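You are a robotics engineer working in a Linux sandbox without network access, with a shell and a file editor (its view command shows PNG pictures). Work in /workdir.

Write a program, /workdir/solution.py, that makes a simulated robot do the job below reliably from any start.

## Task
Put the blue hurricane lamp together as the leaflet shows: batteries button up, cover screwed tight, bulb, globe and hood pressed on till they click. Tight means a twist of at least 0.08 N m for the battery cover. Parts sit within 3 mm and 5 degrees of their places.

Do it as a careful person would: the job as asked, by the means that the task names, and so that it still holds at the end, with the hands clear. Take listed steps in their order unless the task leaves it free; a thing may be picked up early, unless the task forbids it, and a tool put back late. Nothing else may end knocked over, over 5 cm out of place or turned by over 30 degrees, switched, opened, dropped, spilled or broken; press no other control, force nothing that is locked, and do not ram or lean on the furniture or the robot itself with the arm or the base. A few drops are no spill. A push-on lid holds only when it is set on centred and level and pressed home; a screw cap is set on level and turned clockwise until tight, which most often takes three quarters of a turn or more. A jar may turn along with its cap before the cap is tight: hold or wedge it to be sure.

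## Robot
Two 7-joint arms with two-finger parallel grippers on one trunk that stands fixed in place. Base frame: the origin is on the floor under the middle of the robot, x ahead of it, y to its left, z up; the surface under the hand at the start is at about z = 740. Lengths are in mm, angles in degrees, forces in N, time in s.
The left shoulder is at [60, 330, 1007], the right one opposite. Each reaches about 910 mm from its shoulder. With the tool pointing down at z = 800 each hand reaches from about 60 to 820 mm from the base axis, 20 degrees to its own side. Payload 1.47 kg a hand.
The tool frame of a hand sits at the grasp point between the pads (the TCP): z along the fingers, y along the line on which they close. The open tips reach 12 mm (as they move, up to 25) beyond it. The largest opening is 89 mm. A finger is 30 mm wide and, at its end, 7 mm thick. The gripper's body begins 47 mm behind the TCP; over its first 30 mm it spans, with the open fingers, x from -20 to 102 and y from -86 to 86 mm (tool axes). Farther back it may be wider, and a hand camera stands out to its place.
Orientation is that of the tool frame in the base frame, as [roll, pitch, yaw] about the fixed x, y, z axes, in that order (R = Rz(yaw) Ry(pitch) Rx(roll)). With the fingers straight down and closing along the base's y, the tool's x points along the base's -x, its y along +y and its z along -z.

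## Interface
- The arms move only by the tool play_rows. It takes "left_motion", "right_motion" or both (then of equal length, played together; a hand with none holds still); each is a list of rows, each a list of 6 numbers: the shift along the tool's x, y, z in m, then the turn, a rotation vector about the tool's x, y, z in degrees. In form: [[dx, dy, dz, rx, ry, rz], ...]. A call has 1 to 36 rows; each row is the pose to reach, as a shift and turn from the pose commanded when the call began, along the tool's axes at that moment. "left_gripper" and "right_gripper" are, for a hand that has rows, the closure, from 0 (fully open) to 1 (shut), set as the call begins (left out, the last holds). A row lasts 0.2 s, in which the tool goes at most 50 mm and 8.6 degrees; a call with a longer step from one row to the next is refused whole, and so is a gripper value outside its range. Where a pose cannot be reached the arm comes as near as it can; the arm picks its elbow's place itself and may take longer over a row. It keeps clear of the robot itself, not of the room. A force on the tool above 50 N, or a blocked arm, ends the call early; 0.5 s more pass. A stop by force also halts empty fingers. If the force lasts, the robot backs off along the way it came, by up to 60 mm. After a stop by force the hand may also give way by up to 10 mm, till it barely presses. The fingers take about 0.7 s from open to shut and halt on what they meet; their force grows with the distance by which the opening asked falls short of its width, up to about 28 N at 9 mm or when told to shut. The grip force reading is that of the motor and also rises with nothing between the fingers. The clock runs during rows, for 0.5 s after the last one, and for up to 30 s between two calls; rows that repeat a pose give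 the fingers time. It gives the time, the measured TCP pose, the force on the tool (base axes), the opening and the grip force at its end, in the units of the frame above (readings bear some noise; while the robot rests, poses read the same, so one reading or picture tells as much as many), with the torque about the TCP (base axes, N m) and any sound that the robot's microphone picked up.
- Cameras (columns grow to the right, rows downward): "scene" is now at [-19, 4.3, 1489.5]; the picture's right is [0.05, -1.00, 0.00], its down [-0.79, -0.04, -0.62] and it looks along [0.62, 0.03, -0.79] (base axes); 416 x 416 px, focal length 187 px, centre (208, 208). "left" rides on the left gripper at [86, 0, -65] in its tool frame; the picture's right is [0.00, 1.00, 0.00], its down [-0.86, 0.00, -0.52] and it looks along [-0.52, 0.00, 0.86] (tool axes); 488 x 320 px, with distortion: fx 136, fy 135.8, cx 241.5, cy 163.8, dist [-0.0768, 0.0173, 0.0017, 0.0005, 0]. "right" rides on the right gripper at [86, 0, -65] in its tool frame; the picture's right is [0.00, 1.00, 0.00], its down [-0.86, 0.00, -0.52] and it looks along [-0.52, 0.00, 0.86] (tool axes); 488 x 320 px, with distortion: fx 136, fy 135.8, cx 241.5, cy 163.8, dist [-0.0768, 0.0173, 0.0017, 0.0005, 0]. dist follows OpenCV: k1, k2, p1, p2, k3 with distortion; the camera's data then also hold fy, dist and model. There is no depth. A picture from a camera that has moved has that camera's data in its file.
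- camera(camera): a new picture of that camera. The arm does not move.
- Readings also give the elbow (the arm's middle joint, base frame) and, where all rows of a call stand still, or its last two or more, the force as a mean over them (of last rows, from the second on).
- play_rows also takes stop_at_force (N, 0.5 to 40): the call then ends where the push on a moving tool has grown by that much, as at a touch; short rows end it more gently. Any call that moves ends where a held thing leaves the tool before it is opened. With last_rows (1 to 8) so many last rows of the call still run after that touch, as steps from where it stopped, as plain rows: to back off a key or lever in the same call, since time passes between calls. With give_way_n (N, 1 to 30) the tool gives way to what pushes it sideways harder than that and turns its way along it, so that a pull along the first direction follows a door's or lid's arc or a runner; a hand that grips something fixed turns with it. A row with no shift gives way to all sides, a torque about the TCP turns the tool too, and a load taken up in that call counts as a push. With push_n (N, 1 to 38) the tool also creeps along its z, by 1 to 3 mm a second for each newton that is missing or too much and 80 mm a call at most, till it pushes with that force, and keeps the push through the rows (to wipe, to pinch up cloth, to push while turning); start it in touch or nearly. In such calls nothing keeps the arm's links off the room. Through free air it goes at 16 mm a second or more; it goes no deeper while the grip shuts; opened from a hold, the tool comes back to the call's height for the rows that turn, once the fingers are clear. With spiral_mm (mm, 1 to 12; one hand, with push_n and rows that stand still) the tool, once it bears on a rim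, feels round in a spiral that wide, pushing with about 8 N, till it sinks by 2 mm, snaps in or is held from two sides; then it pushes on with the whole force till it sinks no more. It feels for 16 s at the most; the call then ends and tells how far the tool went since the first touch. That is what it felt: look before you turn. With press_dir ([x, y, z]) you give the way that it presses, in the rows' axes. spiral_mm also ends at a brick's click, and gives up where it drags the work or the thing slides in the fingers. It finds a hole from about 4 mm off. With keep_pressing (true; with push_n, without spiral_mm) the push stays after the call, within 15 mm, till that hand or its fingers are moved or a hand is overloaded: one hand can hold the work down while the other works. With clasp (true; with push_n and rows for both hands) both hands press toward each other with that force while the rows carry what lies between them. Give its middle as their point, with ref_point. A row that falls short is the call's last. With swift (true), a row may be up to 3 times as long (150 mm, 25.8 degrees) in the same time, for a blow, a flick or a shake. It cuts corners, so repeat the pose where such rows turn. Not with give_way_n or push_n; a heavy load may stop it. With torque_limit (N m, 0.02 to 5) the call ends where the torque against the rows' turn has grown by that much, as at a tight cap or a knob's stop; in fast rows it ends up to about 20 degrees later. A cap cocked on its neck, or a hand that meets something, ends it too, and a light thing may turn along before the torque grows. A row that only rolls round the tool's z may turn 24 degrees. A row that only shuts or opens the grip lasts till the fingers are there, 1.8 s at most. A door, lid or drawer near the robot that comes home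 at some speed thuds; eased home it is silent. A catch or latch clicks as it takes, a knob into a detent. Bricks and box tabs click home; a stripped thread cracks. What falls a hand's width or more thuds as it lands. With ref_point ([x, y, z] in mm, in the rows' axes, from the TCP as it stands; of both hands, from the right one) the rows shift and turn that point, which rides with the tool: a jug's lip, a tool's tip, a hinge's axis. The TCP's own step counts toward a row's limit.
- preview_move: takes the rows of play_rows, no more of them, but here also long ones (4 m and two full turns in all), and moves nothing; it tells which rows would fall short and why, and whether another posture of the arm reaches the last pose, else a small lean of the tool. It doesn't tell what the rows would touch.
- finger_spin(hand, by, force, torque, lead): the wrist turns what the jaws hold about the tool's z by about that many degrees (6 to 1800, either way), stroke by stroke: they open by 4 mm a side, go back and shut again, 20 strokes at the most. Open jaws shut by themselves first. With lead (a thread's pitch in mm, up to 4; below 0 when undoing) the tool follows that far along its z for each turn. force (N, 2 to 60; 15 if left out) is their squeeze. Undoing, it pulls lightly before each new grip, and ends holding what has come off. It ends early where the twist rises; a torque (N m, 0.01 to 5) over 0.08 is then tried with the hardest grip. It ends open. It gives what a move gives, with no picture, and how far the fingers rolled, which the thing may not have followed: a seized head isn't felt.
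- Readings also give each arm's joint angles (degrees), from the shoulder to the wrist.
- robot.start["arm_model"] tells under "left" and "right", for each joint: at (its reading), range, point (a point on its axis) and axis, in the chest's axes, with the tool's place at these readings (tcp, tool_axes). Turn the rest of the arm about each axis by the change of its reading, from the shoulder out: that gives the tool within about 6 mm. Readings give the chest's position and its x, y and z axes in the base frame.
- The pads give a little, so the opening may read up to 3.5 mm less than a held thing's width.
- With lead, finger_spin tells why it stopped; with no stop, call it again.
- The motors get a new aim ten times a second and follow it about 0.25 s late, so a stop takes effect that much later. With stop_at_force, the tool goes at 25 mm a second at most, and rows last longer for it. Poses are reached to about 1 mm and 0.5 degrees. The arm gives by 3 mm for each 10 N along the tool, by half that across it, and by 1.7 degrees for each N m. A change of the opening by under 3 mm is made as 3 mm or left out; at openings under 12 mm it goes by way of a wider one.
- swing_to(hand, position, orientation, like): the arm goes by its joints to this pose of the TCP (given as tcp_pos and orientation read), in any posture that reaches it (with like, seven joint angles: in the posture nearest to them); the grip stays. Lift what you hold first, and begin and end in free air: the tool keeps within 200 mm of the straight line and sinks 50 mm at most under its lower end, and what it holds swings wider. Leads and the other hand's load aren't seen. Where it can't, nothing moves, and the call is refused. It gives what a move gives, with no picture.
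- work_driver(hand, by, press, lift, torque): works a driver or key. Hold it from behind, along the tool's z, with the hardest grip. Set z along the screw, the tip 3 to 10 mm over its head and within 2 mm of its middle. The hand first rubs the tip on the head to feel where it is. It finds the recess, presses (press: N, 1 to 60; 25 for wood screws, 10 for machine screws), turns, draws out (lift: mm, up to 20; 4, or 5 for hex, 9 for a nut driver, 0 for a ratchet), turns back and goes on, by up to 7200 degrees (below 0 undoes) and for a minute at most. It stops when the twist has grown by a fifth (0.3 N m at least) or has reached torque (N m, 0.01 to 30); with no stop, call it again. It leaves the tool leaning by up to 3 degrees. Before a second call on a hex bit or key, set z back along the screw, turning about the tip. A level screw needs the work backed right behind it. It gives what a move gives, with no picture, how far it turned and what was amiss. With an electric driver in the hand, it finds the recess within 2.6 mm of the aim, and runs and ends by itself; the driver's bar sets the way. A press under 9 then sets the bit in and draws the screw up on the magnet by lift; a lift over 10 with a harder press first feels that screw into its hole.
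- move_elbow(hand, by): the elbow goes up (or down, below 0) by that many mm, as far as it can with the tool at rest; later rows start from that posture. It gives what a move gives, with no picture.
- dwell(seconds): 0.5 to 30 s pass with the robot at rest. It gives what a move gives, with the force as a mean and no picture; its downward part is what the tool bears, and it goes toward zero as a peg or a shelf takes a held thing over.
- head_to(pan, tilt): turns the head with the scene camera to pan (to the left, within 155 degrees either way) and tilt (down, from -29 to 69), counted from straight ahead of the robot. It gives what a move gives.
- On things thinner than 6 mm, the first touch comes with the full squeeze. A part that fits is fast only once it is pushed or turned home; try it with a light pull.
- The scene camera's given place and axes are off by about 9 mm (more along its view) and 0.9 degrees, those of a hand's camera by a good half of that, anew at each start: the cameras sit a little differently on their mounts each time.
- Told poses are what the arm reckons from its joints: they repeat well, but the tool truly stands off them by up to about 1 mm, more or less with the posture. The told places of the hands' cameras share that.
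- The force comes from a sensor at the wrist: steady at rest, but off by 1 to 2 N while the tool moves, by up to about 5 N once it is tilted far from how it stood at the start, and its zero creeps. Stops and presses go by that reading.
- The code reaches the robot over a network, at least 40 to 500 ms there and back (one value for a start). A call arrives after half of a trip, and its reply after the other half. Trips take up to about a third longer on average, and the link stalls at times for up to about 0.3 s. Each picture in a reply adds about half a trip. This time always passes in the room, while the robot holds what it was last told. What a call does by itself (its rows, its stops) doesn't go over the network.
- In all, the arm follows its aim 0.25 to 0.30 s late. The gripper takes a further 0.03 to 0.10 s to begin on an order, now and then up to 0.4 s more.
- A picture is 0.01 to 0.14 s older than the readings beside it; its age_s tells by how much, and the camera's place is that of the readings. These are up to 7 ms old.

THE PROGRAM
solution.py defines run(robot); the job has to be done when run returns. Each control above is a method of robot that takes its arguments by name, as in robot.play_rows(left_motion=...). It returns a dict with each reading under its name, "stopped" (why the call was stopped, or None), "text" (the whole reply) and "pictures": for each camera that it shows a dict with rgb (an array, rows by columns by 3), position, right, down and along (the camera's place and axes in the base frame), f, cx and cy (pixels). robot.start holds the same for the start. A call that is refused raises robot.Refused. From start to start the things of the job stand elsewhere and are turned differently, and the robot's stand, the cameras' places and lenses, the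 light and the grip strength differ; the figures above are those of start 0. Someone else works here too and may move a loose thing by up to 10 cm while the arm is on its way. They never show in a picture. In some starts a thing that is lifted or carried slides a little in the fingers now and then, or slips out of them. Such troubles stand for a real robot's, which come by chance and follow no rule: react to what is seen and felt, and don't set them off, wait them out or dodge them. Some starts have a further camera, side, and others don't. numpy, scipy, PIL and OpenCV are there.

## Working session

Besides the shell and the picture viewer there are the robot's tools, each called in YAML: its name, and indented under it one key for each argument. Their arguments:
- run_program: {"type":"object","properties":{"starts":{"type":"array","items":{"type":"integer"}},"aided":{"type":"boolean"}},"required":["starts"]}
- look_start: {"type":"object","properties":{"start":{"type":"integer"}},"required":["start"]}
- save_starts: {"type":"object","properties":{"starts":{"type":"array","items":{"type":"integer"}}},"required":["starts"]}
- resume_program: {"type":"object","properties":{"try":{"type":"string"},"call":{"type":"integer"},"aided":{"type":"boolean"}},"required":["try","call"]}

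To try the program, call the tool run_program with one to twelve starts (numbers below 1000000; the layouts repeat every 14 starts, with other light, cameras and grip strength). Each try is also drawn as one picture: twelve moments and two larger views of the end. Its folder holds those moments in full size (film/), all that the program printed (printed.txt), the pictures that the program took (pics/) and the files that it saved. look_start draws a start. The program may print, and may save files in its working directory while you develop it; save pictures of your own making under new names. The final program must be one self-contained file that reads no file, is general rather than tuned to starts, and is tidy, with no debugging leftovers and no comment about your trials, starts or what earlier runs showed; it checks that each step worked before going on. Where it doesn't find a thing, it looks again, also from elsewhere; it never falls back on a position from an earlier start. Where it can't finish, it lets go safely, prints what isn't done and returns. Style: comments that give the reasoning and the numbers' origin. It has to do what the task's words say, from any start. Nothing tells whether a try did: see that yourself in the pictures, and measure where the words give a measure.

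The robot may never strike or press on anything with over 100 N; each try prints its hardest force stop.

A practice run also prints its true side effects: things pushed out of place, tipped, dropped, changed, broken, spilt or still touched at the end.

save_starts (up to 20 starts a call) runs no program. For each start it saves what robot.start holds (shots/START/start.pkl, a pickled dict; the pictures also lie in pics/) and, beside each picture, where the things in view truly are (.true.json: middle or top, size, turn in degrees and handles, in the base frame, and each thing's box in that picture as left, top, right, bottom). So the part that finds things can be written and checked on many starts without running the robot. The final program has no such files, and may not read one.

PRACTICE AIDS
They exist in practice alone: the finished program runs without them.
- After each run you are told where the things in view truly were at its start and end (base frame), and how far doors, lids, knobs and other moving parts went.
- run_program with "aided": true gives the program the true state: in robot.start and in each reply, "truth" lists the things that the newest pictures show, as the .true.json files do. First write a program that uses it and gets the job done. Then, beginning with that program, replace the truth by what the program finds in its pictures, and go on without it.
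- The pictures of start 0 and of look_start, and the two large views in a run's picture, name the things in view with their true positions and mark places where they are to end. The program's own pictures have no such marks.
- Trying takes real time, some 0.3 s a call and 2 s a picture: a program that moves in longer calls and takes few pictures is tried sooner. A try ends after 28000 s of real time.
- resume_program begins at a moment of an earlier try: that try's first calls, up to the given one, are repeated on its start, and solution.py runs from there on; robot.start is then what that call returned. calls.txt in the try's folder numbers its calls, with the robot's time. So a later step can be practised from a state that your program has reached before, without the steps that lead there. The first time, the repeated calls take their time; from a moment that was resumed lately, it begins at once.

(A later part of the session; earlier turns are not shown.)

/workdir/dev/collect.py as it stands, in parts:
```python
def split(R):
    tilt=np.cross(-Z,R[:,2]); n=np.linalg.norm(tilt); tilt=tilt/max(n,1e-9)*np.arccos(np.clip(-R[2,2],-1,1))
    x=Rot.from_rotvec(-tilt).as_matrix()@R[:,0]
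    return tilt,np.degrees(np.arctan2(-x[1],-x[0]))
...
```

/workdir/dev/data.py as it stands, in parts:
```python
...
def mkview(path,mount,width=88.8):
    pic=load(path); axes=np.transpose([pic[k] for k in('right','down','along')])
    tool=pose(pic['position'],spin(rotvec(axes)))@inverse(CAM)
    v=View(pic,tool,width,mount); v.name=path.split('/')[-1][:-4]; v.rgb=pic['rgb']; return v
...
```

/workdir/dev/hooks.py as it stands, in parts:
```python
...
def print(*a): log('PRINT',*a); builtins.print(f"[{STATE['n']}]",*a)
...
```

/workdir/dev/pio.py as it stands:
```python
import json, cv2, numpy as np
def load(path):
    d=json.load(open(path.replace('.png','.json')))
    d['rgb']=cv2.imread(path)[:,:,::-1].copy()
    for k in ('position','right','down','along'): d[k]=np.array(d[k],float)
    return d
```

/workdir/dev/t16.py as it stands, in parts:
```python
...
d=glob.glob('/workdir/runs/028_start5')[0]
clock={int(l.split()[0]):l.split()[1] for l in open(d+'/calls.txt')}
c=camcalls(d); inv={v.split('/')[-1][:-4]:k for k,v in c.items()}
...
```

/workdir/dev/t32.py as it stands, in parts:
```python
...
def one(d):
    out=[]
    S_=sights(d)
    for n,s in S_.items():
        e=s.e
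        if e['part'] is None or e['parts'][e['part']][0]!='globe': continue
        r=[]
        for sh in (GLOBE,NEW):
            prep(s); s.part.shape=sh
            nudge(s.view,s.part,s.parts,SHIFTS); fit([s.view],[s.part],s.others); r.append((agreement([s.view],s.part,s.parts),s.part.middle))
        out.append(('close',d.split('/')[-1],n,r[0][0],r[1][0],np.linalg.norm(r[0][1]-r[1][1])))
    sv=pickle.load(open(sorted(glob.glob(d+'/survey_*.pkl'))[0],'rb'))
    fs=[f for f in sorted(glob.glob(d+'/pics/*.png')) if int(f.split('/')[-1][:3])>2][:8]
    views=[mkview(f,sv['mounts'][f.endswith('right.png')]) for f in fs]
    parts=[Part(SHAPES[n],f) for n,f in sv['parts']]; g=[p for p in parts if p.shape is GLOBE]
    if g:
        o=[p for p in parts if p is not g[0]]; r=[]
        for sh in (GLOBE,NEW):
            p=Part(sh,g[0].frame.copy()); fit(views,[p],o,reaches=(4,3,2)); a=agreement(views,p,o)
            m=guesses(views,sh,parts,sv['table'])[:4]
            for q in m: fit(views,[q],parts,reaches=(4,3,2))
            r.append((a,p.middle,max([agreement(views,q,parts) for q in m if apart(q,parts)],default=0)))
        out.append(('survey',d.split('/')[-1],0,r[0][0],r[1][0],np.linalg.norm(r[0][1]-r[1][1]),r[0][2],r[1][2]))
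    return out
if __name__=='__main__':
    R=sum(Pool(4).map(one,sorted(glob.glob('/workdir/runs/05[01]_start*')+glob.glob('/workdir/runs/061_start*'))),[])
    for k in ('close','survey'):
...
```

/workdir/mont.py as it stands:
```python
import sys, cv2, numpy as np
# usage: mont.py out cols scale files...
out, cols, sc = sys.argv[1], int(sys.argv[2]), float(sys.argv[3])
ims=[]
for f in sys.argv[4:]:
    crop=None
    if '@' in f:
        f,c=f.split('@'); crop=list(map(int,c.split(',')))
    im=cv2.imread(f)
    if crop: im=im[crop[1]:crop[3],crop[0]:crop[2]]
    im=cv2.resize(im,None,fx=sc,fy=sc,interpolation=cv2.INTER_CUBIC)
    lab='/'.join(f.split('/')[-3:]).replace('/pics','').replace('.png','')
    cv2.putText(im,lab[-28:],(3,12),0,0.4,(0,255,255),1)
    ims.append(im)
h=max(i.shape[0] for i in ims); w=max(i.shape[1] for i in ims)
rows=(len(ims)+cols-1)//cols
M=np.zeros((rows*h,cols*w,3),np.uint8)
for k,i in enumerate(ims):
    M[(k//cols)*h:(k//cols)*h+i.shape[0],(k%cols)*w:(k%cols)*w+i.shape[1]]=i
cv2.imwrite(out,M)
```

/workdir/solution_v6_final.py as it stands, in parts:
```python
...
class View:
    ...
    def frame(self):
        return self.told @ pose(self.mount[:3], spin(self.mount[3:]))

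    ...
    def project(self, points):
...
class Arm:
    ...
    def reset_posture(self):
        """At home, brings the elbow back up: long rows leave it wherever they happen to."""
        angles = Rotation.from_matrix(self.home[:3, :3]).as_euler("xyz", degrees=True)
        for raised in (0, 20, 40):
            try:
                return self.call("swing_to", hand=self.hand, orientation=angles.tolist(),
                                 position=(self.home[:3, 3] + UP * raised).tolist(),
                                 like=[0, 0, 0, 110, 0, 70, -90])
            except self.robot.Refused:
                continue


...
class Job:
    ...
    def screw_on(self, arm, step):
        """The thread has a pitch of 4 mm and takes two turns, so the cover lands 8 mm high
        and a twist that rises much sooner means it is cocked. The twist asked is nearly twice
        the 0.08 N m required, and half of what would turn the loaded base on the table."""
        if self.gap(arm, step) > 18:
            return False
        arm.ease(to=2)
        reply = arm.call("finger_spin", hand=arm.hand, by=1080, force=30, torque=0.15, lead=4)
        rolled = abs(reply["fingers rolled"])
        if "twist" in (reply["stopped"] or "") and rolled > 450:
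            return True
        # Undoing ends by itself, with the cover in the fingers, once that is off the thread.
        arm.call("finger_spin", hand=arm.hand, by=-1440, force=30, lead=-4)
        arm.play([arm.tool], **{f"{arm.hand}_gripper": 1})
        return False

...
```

run_program:
  starts: [74072,74073,74074,74075,74076,74077,74078,74079,74080,74081,74082,74083]

```text
start 74072: the program ran to its end; ended at 578 s after 308 calls; force stops 0; side effects: none; picture: runs/063_start74072/film.png
truly, at the start (base frame, mm): lamp base middle [536.0, 85.0, 760.0], turned 109.0 degrees; yellow battery middle [565.0, 371.0, 770.0], turned 157.0 degrees; yellow battery middle [485.0, 270.0, 770.0], turned -41.0 degrees; yellow battery middle [583.0, 240.0, 770.0], turned -102.0 degrees; battery cover middle [565.0, -103.0, 773.0], turned 64.0 degrees; lamp bulb middle [742.0, 36.0, 751.0], turned -49.0 degrees; lamp globe middle [703.0, 250.0, 769.0], turned -33.0 degrees; lamp hood middle [707.0, -86.0, 763.0], turned 49.0 degrees; bulb holder middle [680.0, 40.0, 748.0], turned -90.0 degrees
truly, at the end (base frame, mm): lamp base middle [536.0, 86.0, 760.0], turned 106.0 degrees; yellow battery middle [552.0, 70.0, 777.0], turned 112.0 degrees; yellow battery middle [541.0, 106.0, 777.0], turned -116.0 degrees; yellow battery middle [515.0, 80.0, 777.0], turned -70.0 degrees; battery cover middle [536.0, 86.0, 803.0], turned 99.0 degrees; lamp bulb middle [536.0, 86.0, 850.0], turned 56.0 degrees; lamp globe middle [536.0, 86.0, 856.0], turned -165.0 degrees; lamp hood middle [536.0, 86.0, 914.0], turned 78.0 degrees; driftwood stick middle [590.0, 505.0, 747.0], turned 1.0 degrees; driftwood stick middle [600.0, 565.0, 747.0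], turned -2.0 degrees; driftwood stick middle [620.0, 625.0, 747.0], turned -2.0 degrees
Setback: the right hand has missed the bulb.
The lamp is put together.

start 74073: the program ran to its end; ended at 510 s after 247 calls; force stops 0; side effects: none; picture: runs/063_start74073/film.png
truly, at the start (base frame, mm): lamp base middle [556.0, 117.0, 760.0], turned 12.0 degrees; yellow battery middle [397.0, 104.0, 770.0], turned 157.0 degrees; yellow battery middle [751.0, 33.0, 770.0], turned -25.0 degrees; yellow battery middle [559.0, 233.0, 770.0], turned -14.0 degrees; battery cover middle [468.0, -105.0, 773.0], turned 106.0 degrees; lamp bulb middle [671.0, 220.0, 751.0], turned -85.0 degrees; lamp globe middle [707.0, 304.0, 769.0], turned -128.0 degrees; lamp hood middle [668.0, -124.0, 763.0], turned -47.0 degrees
truly, at the end (base frame, mm): lamp base middle [559.0, 120.0, 760.0], turned 0.0 degrees; yellow battery middle [559.0, 142.0, 777.0], turned 126.0 degrees; yellow battery middle [540.0, 109.0, 777.0], turned 31.0 degrees; yellow battery middle [578.0, 110.0, 777.0], turned -29.0 degrees; battery cover middle [559.0, 120.0, 803.0], turned 114.0 degrees; lamp bulb middle [559.0, 120.0, 850.0], turned 56.0 degrees; lamp globe middle [559.0, 120.0, 856.0], turned -113.0 degrees; lamp hood middle [559.0, 120.0, 914.0], turned -26.0 degrees; driftwood stick middle [590.0, 505.0, 747.0], turned 1.0 degrees; driftwood stick middle [600.0, 565.0, 747.0], turned -2.0 degrees; driftwood stick middle [620.0, 625.0, 747.0], turned -2.0 degrees
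The lamp is put together.

start 74074: the program ran to its end; ended at 420 s after 219 calls; force stops 0; side effects: none; picture: runs/063_start74074/film.png
truly, at the start (base frame, mm): lamp base middle [535.0, 66.0, 760.0], turned -145.0 degrees; yellow battery middle [353.0, 275.0, 770.0], turned -63.0 degrees; yellow battery middle [627.0, 339.0, 770.0], turned -43.0 degrees; yellow battery middle [489.0, 260.0, 770.0], turned 31.0 degrees; battery cover middle [468.0, -112.0, 773.0], turned -151.0 degrees; lamp bulb middle [423.0, 132.0, 751.0], turned -55.0 degrees; lamp globe middle [590.0, 216.0, 769.0], turned 7.0 degrees; lamp hood middle [671.0, -108.0, 763.0], turned 119.0 degrees
truly, at the end (base frame, mm): lamp base middle [534.0, 68.0, 760.0], turned -151.0 degrees; yellow battery middle [545.0, 86.0, 777.0], turned -112.0 degrees; yellow battery middle [513.0, 68.0, 777.0], turned -43.0 degrees; yellow battery middle [544.0, 49.0, 777.0], turned -11.0 degrees; battery cover middle [534.0, 68.0, 803.0], turned -148.0 degrees; lamp bulb middle [534.0, 68.0, 850.0], turned -76.0 degrees; lamp globe middle [534.0, 68.0, 856.0], turned 84.0 degrees; lamp hood middle [534.0, 68.0, 914.0], turned 141.0 degrees; driftwood stick middle [590.0, 505.0, 747.0], turned 1.0 degrees; driftwood stick middle [600.0, 565.0, 747.0], turned -2.0 degrees; driftwood stick middle [620.0, 625.0, 747.0], turned -2.0 degrees
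The lamp is put together.

start 74075: the program ran to its end; ended at 483 s after 259 calls; force stops 0; side effects: none; picture: runs/063_start74075/film.png
truly, at the start (base frame, mm): lamp base middle [514.0, 150.0, 760.0], turned 21.0 degrees; yellow battery middle [802.0, 117.0, 770.0], turned -146.0 degrees; yellow battery middle [665.0, 203.0, 770.0], turned -34.0 degrees; yellow battery middle [594.0, 280.0, 770.0], turned 163.0 degrees; battery cover middle [483.0, -11.0, 773.0], turned -134.0 degrees; lamp bulb middle [781.0, -133.0, 751.0], turned -3.0 degrees; lamp globe middle [646.0, 60.0, 769.0], turned -14.0 degrees; lamp hood middle [628.0, -76.0, 763.0], turned -107.0 degrees; bulb holder middle [730.0, 40.0, 748.0], turned -90.0 degrees
truly, at the end (base frame, mm): lamp base middle [513.0, 150.0, 760.0], turned 19.0 degrees; yellow battery middle [499.0, 134.0, 777.0], turned -113.0 degrees; yellow battery middle [534.0, 146.0, 777.0], turned 152.0 degrees; battery cover middle [513.0, 150.0, 803.0], turned -120.0 degrees; lamp bulb middle [513.0, 150.0, 850.0], turned 160.0 degrees; lamp globe middle [513.0, 150.0, 856.0], turned -97.0 degrees; lamp hood middle [513.0, 150.0, 914.0], turned -88.0 degrees; driftwood stick middle [650.0, 565.0, 747.0], turned -2.0 degrees
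The lamp is put together.

start 74076: the program ran to its end; ended at 432 s after 223 calls; force stops 0; side effects: none; picture: runs/063_start74076/film.png
truly, at the start (base frame, mm): lamp base middle [732.0, 268.0, 760.0], turned -138.0 degrees; yellow battery middle [558.0, 273.0, 770.0], turned 153.0 degrees; yellow battery middle [707.0, 416.0, 770.0], turned -104.0 degrees; yellow battery middle [415.0, 274.0, 770.0], turned 11.0 degrees; battery cover middle [629.0, 103.0, 773.0], turned 10.0 degrees; lamp bulb middle [516.0, 201.0, 751.0], turned -100.0 degrees; lamp globe middle [501.0, 86.0, 769.0], turned -48.0 degrees; lamp hood middle [747.0, 4.0, 763.0], turned -174.0 degrees
truly, at the end (base frame, mm): lamp base middle [732.0, 269.0, 760.0], turned -150.0 degrees; battery cover middle [732.0, 269.0, 803.0], turned -1.0 degrees; lamp globe middle [732.0, 269.0, 856.0], turned 165.0 degrees; lamp hood middle [732.0, 269.0, 914.0], turned -157.0 degrees; driftwood stick middle [640.0, 605.0, 747.0], turned 1.0 degrees
The lamp is put together.

start 74077: the program ran to its end; ended at 582 s after 315 calls; force stops 0; side effects: none; picture: runs/063_start74077/film.png
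truly, at the start (base frame, mm): lamp base middle [466.0, 452.0, 760.0], turned 160.0 degrees; yellow battery middle [607.0, 278.0, 770.0], turned 71.0 degrees; yellow battery middle [703.0, 52.0, 770.0], turned 14.0 degrees; yellow battery middle [419.0, 251.0, 770.0], turned 47.0 degrees; battery cover middle [524.0, 139.0, 773.0], turned -159.0 degrees; lamp bulb middle [793.0, 33.0, 751.0], turned 40.0 degrees; lamp globe middle [742.0, 250.0, 769.0], turned -21.0 degrees; lamp hood middle [606.0, -32.0, 763.0], turned -60.0 degrees; bulb holder middle [730.0, 140.0, 748.0], turned -90.0 degrees
truly, at the end (base frame, mm): lamp base middle [467.0, 456.0, 760.0], turned 139.0 degrees; battery cover middle [467.0, 456.0, 803.0], turned -138.0 degrees; lamp globe middle [467.0, 456.0, 856.0], turned 108.0 degrees; lamp hood middle [467.0, 456.0, 914.0], turned 14.0 degrees; driftwood stick middle [640.0, 605.0, 747.0], turned 1.0 degrees
Setback: the battery is no longer where it was.
The lamp is put together.

start 74078: the program ran to its end; ended at 639 s after 305 calls; force stops 0; side effects: none; picture: runs/063_start74078/film.png
truly, at the start (base frame, mm): lamp base middle [661.0, -174.0, 760.0], turned -18.0 degrees; yellow battery middle [646.0, 158.0, 770.0], turned -115.0 degrees; yellow battery middle [580.0, 134.0, 770.0], turned -79.0 degrees; yellow battery middle [616.0, 241.0, 770.0], turned 77.0 degrees; battery cover middle [435.0, 129.0, 773.0], turned 108.0 degrees; lamp bulb middle [478.0, 283.0, 751.0], turned 80.0 degrees; lamp globe middle [561.0, 335.0, 769.0], turned -82.0 degrees; lamp hood middle [575.0, 24.0, 763.0], turned 137.0 degrees; bulb holder middle [680.0, 40.0, 748.0], turned -90.0 degrees
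truly, at the end (base frame, mm): lamp base middle [660.0, -172.0, 760.0], turned -29.0 degrees; battery cover middle [660.0, -172.0, 803.0], turned 50.0 degrees; lamp bulb middle [660.0, -172.0, 850.0], turned 132.0 degrees; lamp globe middle [660.0, -172.0, 856.0], turned 131.0 degrees; lamp hood middle [660.0, -172.0, 914.0], turned 119.0 degrees; driftwood stick middle [590.0, 505.0, 747.0], turned 1.0 degrees; driftwood stick middle [600.0, 565.0, 747.0], turned -2.0 degrees; driftwood stick middle [620.0, 625.0, 747.0], turned -2.0 degrees
Setback: the battery is no longer where it was.
The lamp is put together.

start 74079: the program ran to its end; ended at 581 s after 279 calls; force stops 0; side effects: none; picture: runs/063_start74079/film.png
truly, at the start (base frame, mm): lamp base middle [560.0, 100.0, 760.0], turned -90.0 degrees; yellow battery middle [632.0, 228.0, 770.0], turned 72.0 degrees; yellow battery middle [515.0, 311.0, 770.0], turned -161.0 degrees; yellow battery middle [574.0, 301.0, 770.0], turned 60.0 degrees; battery cover middle [558.0, -71.0, 773.0], turned -84.0 degrees; lamp bulb middle [462.0, 149.0, 751.0], turned -148.0 degrees; lamp globe middle [661.0, 341.0, 769.0], turned -137.0 degrees; lamp hood middle [354.0, 52.0, 763.0], turned -20.0 degrees; bulb holder middle [680.0, 40.0, 748.0], turned -90.0 degrees; driftwood stick middle [590.0, 505.0, 747.0], turned 1.0 degrees; driftwood stick middle [600.0, 565.0, 747.0], turned -2.0 degrees; leaflet middle [832.0, 203.0, 873.0], turned -88.0 degrees
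truly, at the end (base frame, mm): lamp base middle [559.0, 104.0, 760.0], turned -111.0 degrees; battery cover middle [559.0, 104.0, 803.0], turned -70.0 degrees; lamp globe middle [559.0, 104.0, 856.0], turned -151.0 degrees; lamp hood middle [559.0, 104.0, 914.0], turned 0.0 degrees; driftwood stick middle [590.0, 505.0, 747.0], turned 1.0 degrees; driftwood stick middle [600.0, 565.0, 747.0], turned -2.0 degrees; driftwood stick middle [620.0, 625.0, 747.0], turned -2.0 degrees
Setback: the left hand has missed the bulb.
The lamp is put together.

start 74080: the program ran to its end; ended at 1147 s after 637 calls; force stops 0; side effects: none; picture: runs/063_start74080/film.png
truly, at the start (base frame, mm): lamp base middle [512.0, 67.0, 760.0], turned -127.0 degrees; yellow battery middle [502.0, 263.0, 770.0], turned 163.0 degrees; yellow battery middle [634.0, 71.0, 770.0], turned 42.0 degrees; yellow battery middle [711.0, 259.0, 770.0], turned 58.0 degrees; battery cover middle [572.0, -114.0, 773.0], turned 25.0 degrees; lamp bulb middle [821.0, 338.0, 751.0], turned -9.0 degrees; lamp globe middle [729.0, 134.0, 769.0], turned 40.0 degrees; lamp hood middle [777.0, -90.0, 763.0], turned 11.0 degrees; driftwood stick middle [690.0, 505.0, 747.0], turned 1.0 degrees
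truly, at the end (base frame, mm): lamp base middle [508.0, 70.0, 760.0], turned -134.0 degrees; yellow battery middle [486.0, 65.0, 777.0], turned -178.0 degrees; yellow battery middle [523.0, 56.0, 777.0], turned 123.0 degrees; yellow battery middle [513.0, 92.0, 777.0], turned -31.0 degrees; battery cover middle [508.0, 70.0, 803.0], turned 85.0 degrees; lamp bulb middle [508.0, 70.0, 850.0], turned -112.0 degrees; lamp globe middle [508.0, 70.0, 856.0], turned 123.0 degrees; lamp hood middle [508.0, 70.0, 914.0], turned 45.0 degrees
Setback: the battery has slipped out of the left hand.
Setback: the battery has slipped out of the left hand.
Setback: the battery is no longer where it was.
Setback: something is in the way of the battery.
Setback: the cover has slipped out of the right hand.
Setback: the globe has slipped out of the right hand.
The lamp is put together.

start 74081: the program ran to its end; ended at 412 s after 224 calls; force stops 0; side effects: none; picture: runs/063_start74081/film.png
truly, at the start (base frame, mm): lamp base middle [392.0, 124.0, 760.0], turned 100.0 degrees; yellow battery middle [667.0, 170.0, 770.0], turned -51.0 degrees; yellow battery middle [596.0, 53.0, 770.0], turned 1.0 degrees; yellow battery middle [390.0, 244.0, 770.0], turned 104.0 degrees; battery cover middle [458.0, -24.0, 773.0], turned -145.0 degrees; lamp bulb middle [715.0, -160.0, 751.0], turned -41.0 degrees; lamp globe middle [662.0, 326.0, 769.0], turned -165.0 degrees; lamp hood middle [622.0, -57.0, 763.0], turned 25.0 degrees; driftwood stick middle [590.0, 505.0, 747.0], turned 1.0 degrees; bulb holder middle [680.0, 40.0, 748.0], turned -90.0 degrees; driftwood stick middle [600.0, 565.0, 747.0], turned -2.0 degrees
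truly, at the end (base frame, mm): lamp base middle [391.0, 125.0, 760.0], turned 85.0 degrees; yellow battery middle [404.0, 142.0, 777.0], turned -160.0 degrees; yellow battery middle [400.0, 105.0, 777.0], turned -20.0 degrees; yellow battery middle [370.0, 127.0, 777.0], turned 40.0 degrees; battery cover middle [391.0, 125.0, 803.0], turned -152.0 degrees; lamp bulb middle [391.0, 125.0, 850.0], turned -66.0 degrees; lamp globe middle [391.0, 125.0, 856.0], turned -84.0 degrees; lamp hood middle [391.0, 125.0, 914.0], turned 45.0 degrees; driftwood stick middle [590.0, 505.0, 747.0], turned 1.0 degrees; driftwood stick middle [600.0, 565.0, 747.0], turned -2.0 degrees; driftwood stick middle [620.0, 625.0, 747.0], turned -2.0 degrees
The lamp is put together.

start 74082: the program ran to its end; ended at 559 s after 287 calls; force stops 0; side effects: none; picture: runs/063_start74082/film.png
truly, at the start (base frame, mm): lamp base middle [562.0, 77.0, 760.0], turned -18.0 degrees; yellow battery middle [408.0, 273.0, 770.0], turned 144.0 degrees; yellow battery middle [598.0, 328.0, 770.0], turned 155.0 degrees; yellow battery middle [614.0, 202.0, 770.0], turned 41.0 degrees; battery cover middle [430.0, -75.0, 773.0], turned -37.0 degrees; lamp bulb middle [762.0, -113.0, 751.0], turned -31.0 degrees; lamp globe middle [415.0, 155.0, 769.0], turned 134.0 degrees; lamp hood middle [622.0, -88.0, 763.0], turned 2.0 degrees; driftwood stick middle [590.0, 505.0, 747.0], turned 1.0 degrees; driftwood stick middle [600.0, 565.0, 747.0], turned -2.0 degrees
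truly, at the end (base frame, mm): lamp base middle [560.0, 80.0, 760.0], turned -29.0 degrees; yellow battery middle [572.0, 98.0, 777.0], turned -141.0 degrees; yellow battery middle [539.0, 79.0, 777.0], turned 156.0 degrees; yellow battery middle [572.0, 61.0, 777.0], turned -3.0 degrees; battery cover middle [560.0, 80.0, 803.0], turned -25.0 degrees; lamp globe middle [560.0, 80.0, 856.0], turned -68.0 degrees; lamp hood middle [560.0, 80.0, 914.0], turned 6.0 degrees; driftwood stick middle [590.0, 505.0, 747.0], turned 1.0 degrees; driftwood stick middle [600.0, 565.0, 747.0], turned -2.0 degrees; driftwood stick middle [620.0, 625.0, 747.0], turned -2.0 degrees
Setback: the left hand has missed the battery.
The lamp is put together.

start 74083: the program ran to its end; ended at 511 s after 257 calls; force stops 0; side effects: none; picture: runs/063_start74083/film.png
truly, at the start (base frame, mm): lamp base middle [557.0, 128.0, 760.0], turned 35.0 degrees; yellow battery middle [387.0, 139.0, 770.0], turned 5.0 degrees; yellow battery middle [578.0, 260.0, 770.0], turned 104.0 degrees; yellow battery middle [466.0, 317.0, 770.0], turned -146.0 degrees; battery cover middle [409.0, -51.0, 773.0], turned -26.0 degrees; lamp bulb middle [546.0, -48.0, 751.0], turned -9.0 degrees; lamp globe middle [727.0, 249.0, 769.0], turned -27.0 degrees; lamp hood middle [719.0, -89.0, 763.0], turned 179.0 degrees; bulb holder middle [680.0, 40.0, 748.0], turned -90.0 degrees
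truly, at the end (base frame, mm): lamp base middle [557.0, 130.0, 760.0], turned 27.0 degrees; yellow battery middle [546.0, 111.0, 777.0], turned 23.0 degrees; yellow battery middle [547.0, 149.0, 777.0], turned 57.0 degrees; yellow battery middle [580.0, 129.0, 777.0], turned -150.0 degrees; battery cover middle [557.0, 130.0, 803.0], turned -14.0 degrees; lamp bulb middle [557.0, 130.0, 850.0], turned -103.0 degrees; lamp globe middle [557.0, 130.0, 856.0], turned -161.0 degrees; lamp hood middle [557.0, 130.0, 914.0], turned -145.0 degrees; driftwood stick middle [590.0, 505.0, 747.0], turned 1.0 degrees; driftwood stick middle [600.0, 565.0, 747.0], turned -2.0 degrees; driftwood stick middle [620.0, 625.0, 747.0], turned -2.0 degrees
Setback: the battery is no longer where it was.
The lamp is put together.
```

```bash
cd /workdir; cat > dev/pk.py <<'EOF'
# pk.py run : camera calls with picture names, and the finger_spin call
import sys,glob
d=glob.glob('/workdir/runs/'+sys.argv[1])[0]
L=[l.split() for l in open(d+'/calls.txt') if l[0].isdigit()]
pics=[f.split('/')[-1][:-4] for f in sorted(glob.glob(d+'/pics/*.png')) if not f.split('/')[-1].startswith('000')]
it=iter(pics); out=[]
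for l in L:
    if l[-1]=='camera': out.append(next(it))
    elif l[-1] in('finger_spin','swing_to'): out.append('|' if l[-1]=='swing_to' else 'SPIN')
print(' '.join(out).replace('_left','l').replace('_right','r'))
EOF
for s in 74080 74072 74079 74082; do echo $s; python3 dev/pk.py 063_start$s; done
```

```text
74080
| | 008l 012l 015l 019l | 026r 029r 033r 036r | 045l 051l | | 066l 070l 073l 077l | 083r 086r 090r 093r | 101l 106l 110l 113l | 127l 133l | | 147l 150l 153l 157l | 162r 166r 169r 172r | 179l 185l 188l 191l | 206l 211l 214l | 229l 234l 237l | 252l 257l 260l | 274l | | 285l 288l 291l 295l | 300r 303r 306r 310r | 316l 322l 325l | 339r 344r 347r | 358r | 373l 376l 379l 382l | 387r 390r 394r 397r | 403l 408l 412l 415l | 427r 432r | | 445l 448l 451l 454l | 460r 463r 466r 469r | 475r 480r 484r 487r SPIN | 502l 507l 510l | 524r 529r 532r 535r | 569l 574l 577l | 591r | 603l 606l 609l 613l | 618r 621r 624r 627r | 633r 638r 642r 645r | 663r 668r 671r 673r 676r |
74072
| | 007l 011l 014l 018l | 025r 028r 032r 035r | 044l 050l 053l 057l | 073l 079l 082l 086l | 100l 106l 109l 113l | 128r 134r 137r 140r SPIN | 157r | | 173l 176l 179l 182l | 188r 191r 195r 198r | 205l 210l 214l | 228l 233l 236l 239l | 263l 268l 272l | 285r 291r 294r 297r | 318r 324r 327r 329r 332r |
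74079
| | 007l 011l 015l 018l | 025r 029r 033r 036r | 045l 051l 055l 058l | 074l 080l 083l 087l | 102l 108l 111l 115l | 130l 136l 139l 143l SPIN | 158l | | 174l 177l 181l 184l | 190r 193r 196r 199r | 206l 212l 215l 218l | 236l 241l 244l | 258r 264r 267r 270r | 292l 298l 301l 304l |
74082
| | 007l 011l 014l 018l | 025r 028r 032r 036r | 045l 051l 054l 058l | 074l | | 091l 094l 098l 101l | 107r 111r 114r 117r | 125l 131l 134l 137l | 151l 157l 160l 163l | 178l 183l 187l 190l SPIN | 205r 211r 214r | 228r 234r 237r 240r | 262r 267r 270r 273r | 295r 300r 303r 305r 309r |
```

```bash
cd /workdir && P=runs/063_start74080/pics; python3 mont.py /tmp/m.png 3 1.3 $P/412_left.png $P/484_right.png $P/358_right.png runs/063_start74072/pics/157_right.png runs/063_start74072/pics/191_right.png runs/063_start74079/pics/158_left.png runs/063_start74079/pics/181_left.png runs/063_start74082/pics/074_left.png runs/063_start74082/pics/094_left.png
```

```text
(no output)
```

View /tmp/m.png

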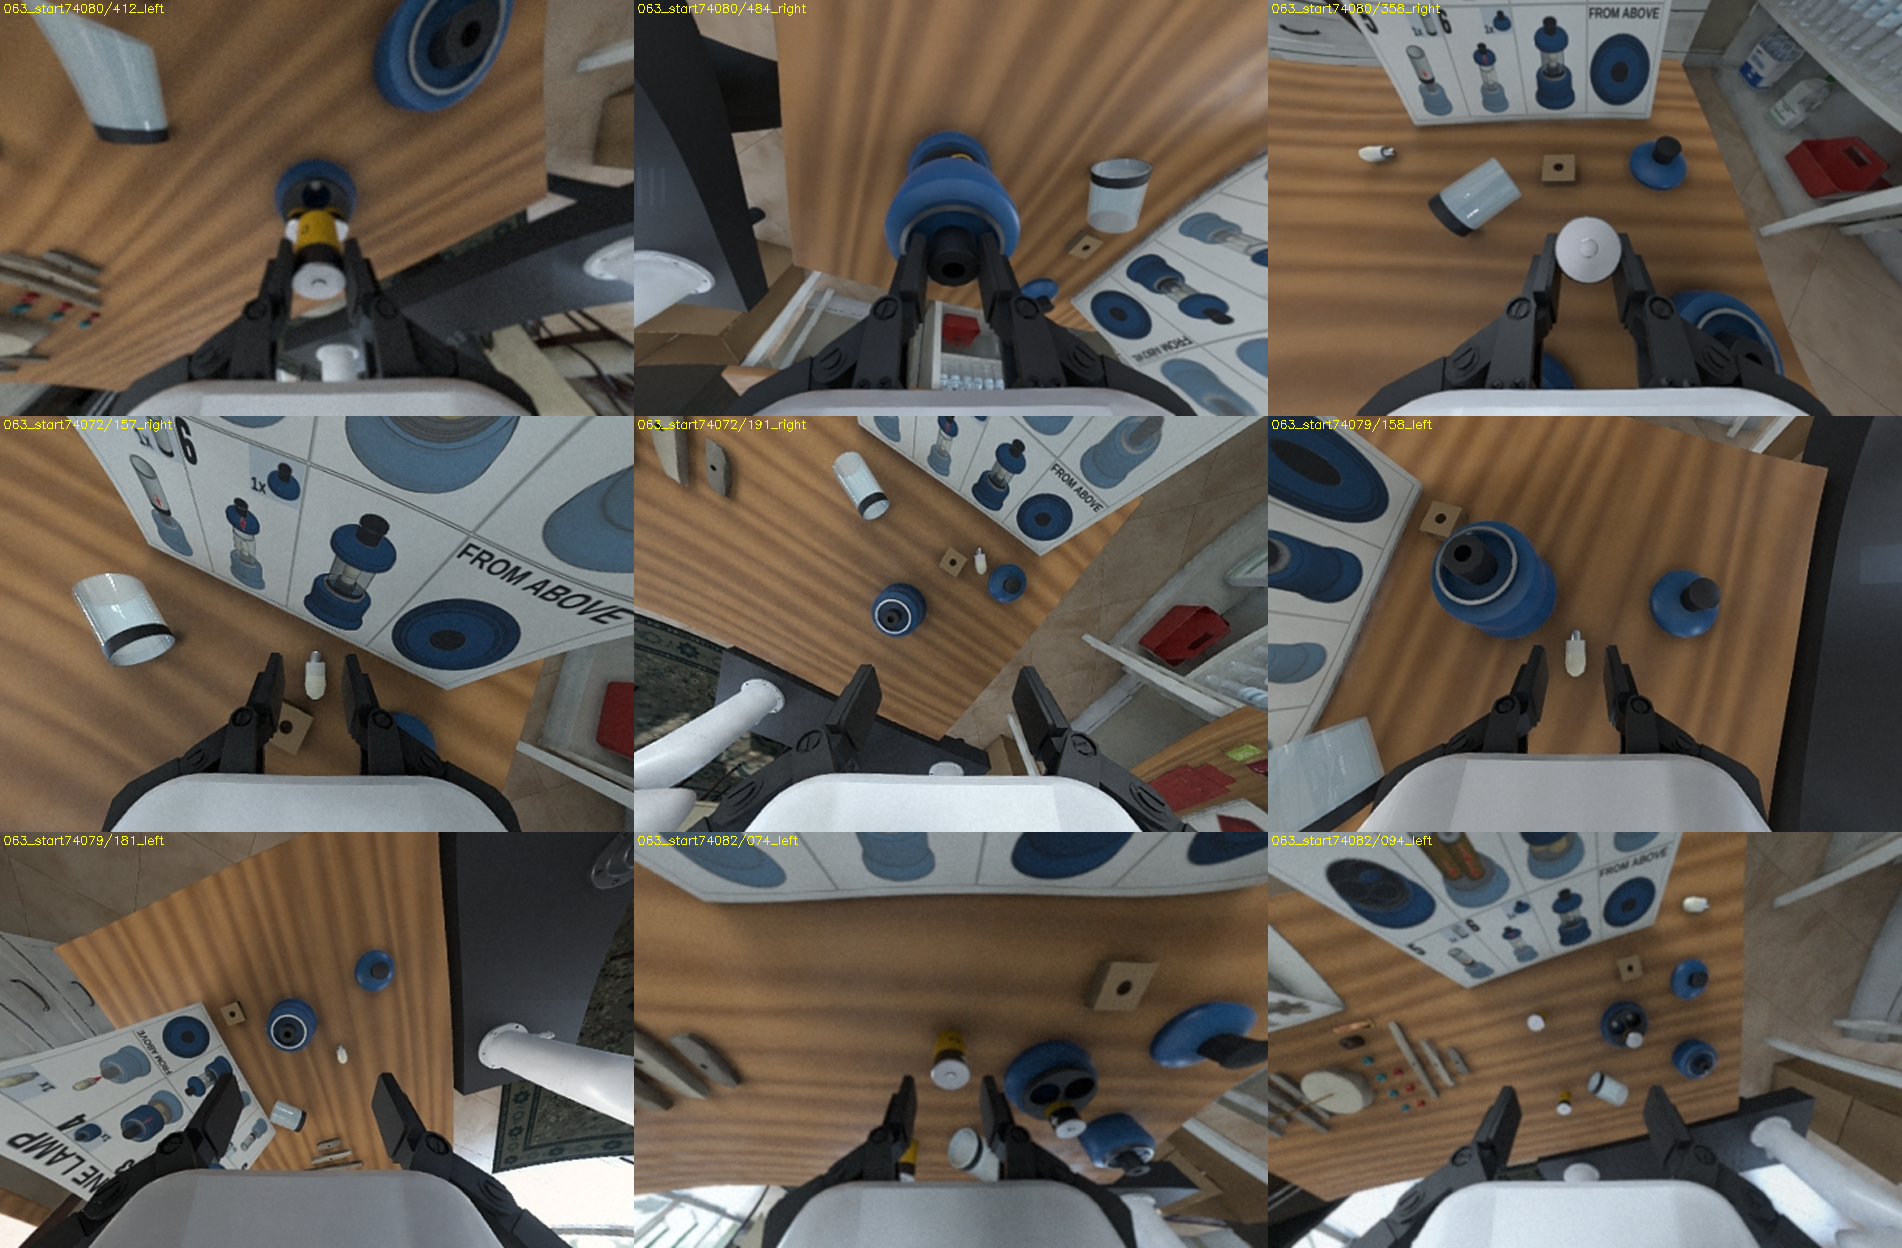

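```bash
cd /workdir && cat > dev/t33.py <<'EOF'
from data import *
P='/workdir/runs/063_start74080/pics/'; ims=[]
for n in ('448_left','451_left','463_right','466_right','475_right','480_right'):
    v=mkview(P+n+'.png',np.zeros(6)); c=v.project(np.array([510.,68,785])); r=int(136*65/np.linalg.norm(v.frame[:3,3]-[510,68,785]))+6
    im=cv2.getRectSubPix((255*(v.rgb/255.)**.7).astype(np.uint8)[:,:,::-1].copy(),(2*r,2*r),tuple(map(float,c))); ims.append(cv2.resize(im,(300,300),interpolation=cv2.INTER_CUBIC))
cv2.imwrite('/tmp/m.png',np.hstack(ims))
EOF
cd dev && python3 t33.py
```

```text
(no output)
```

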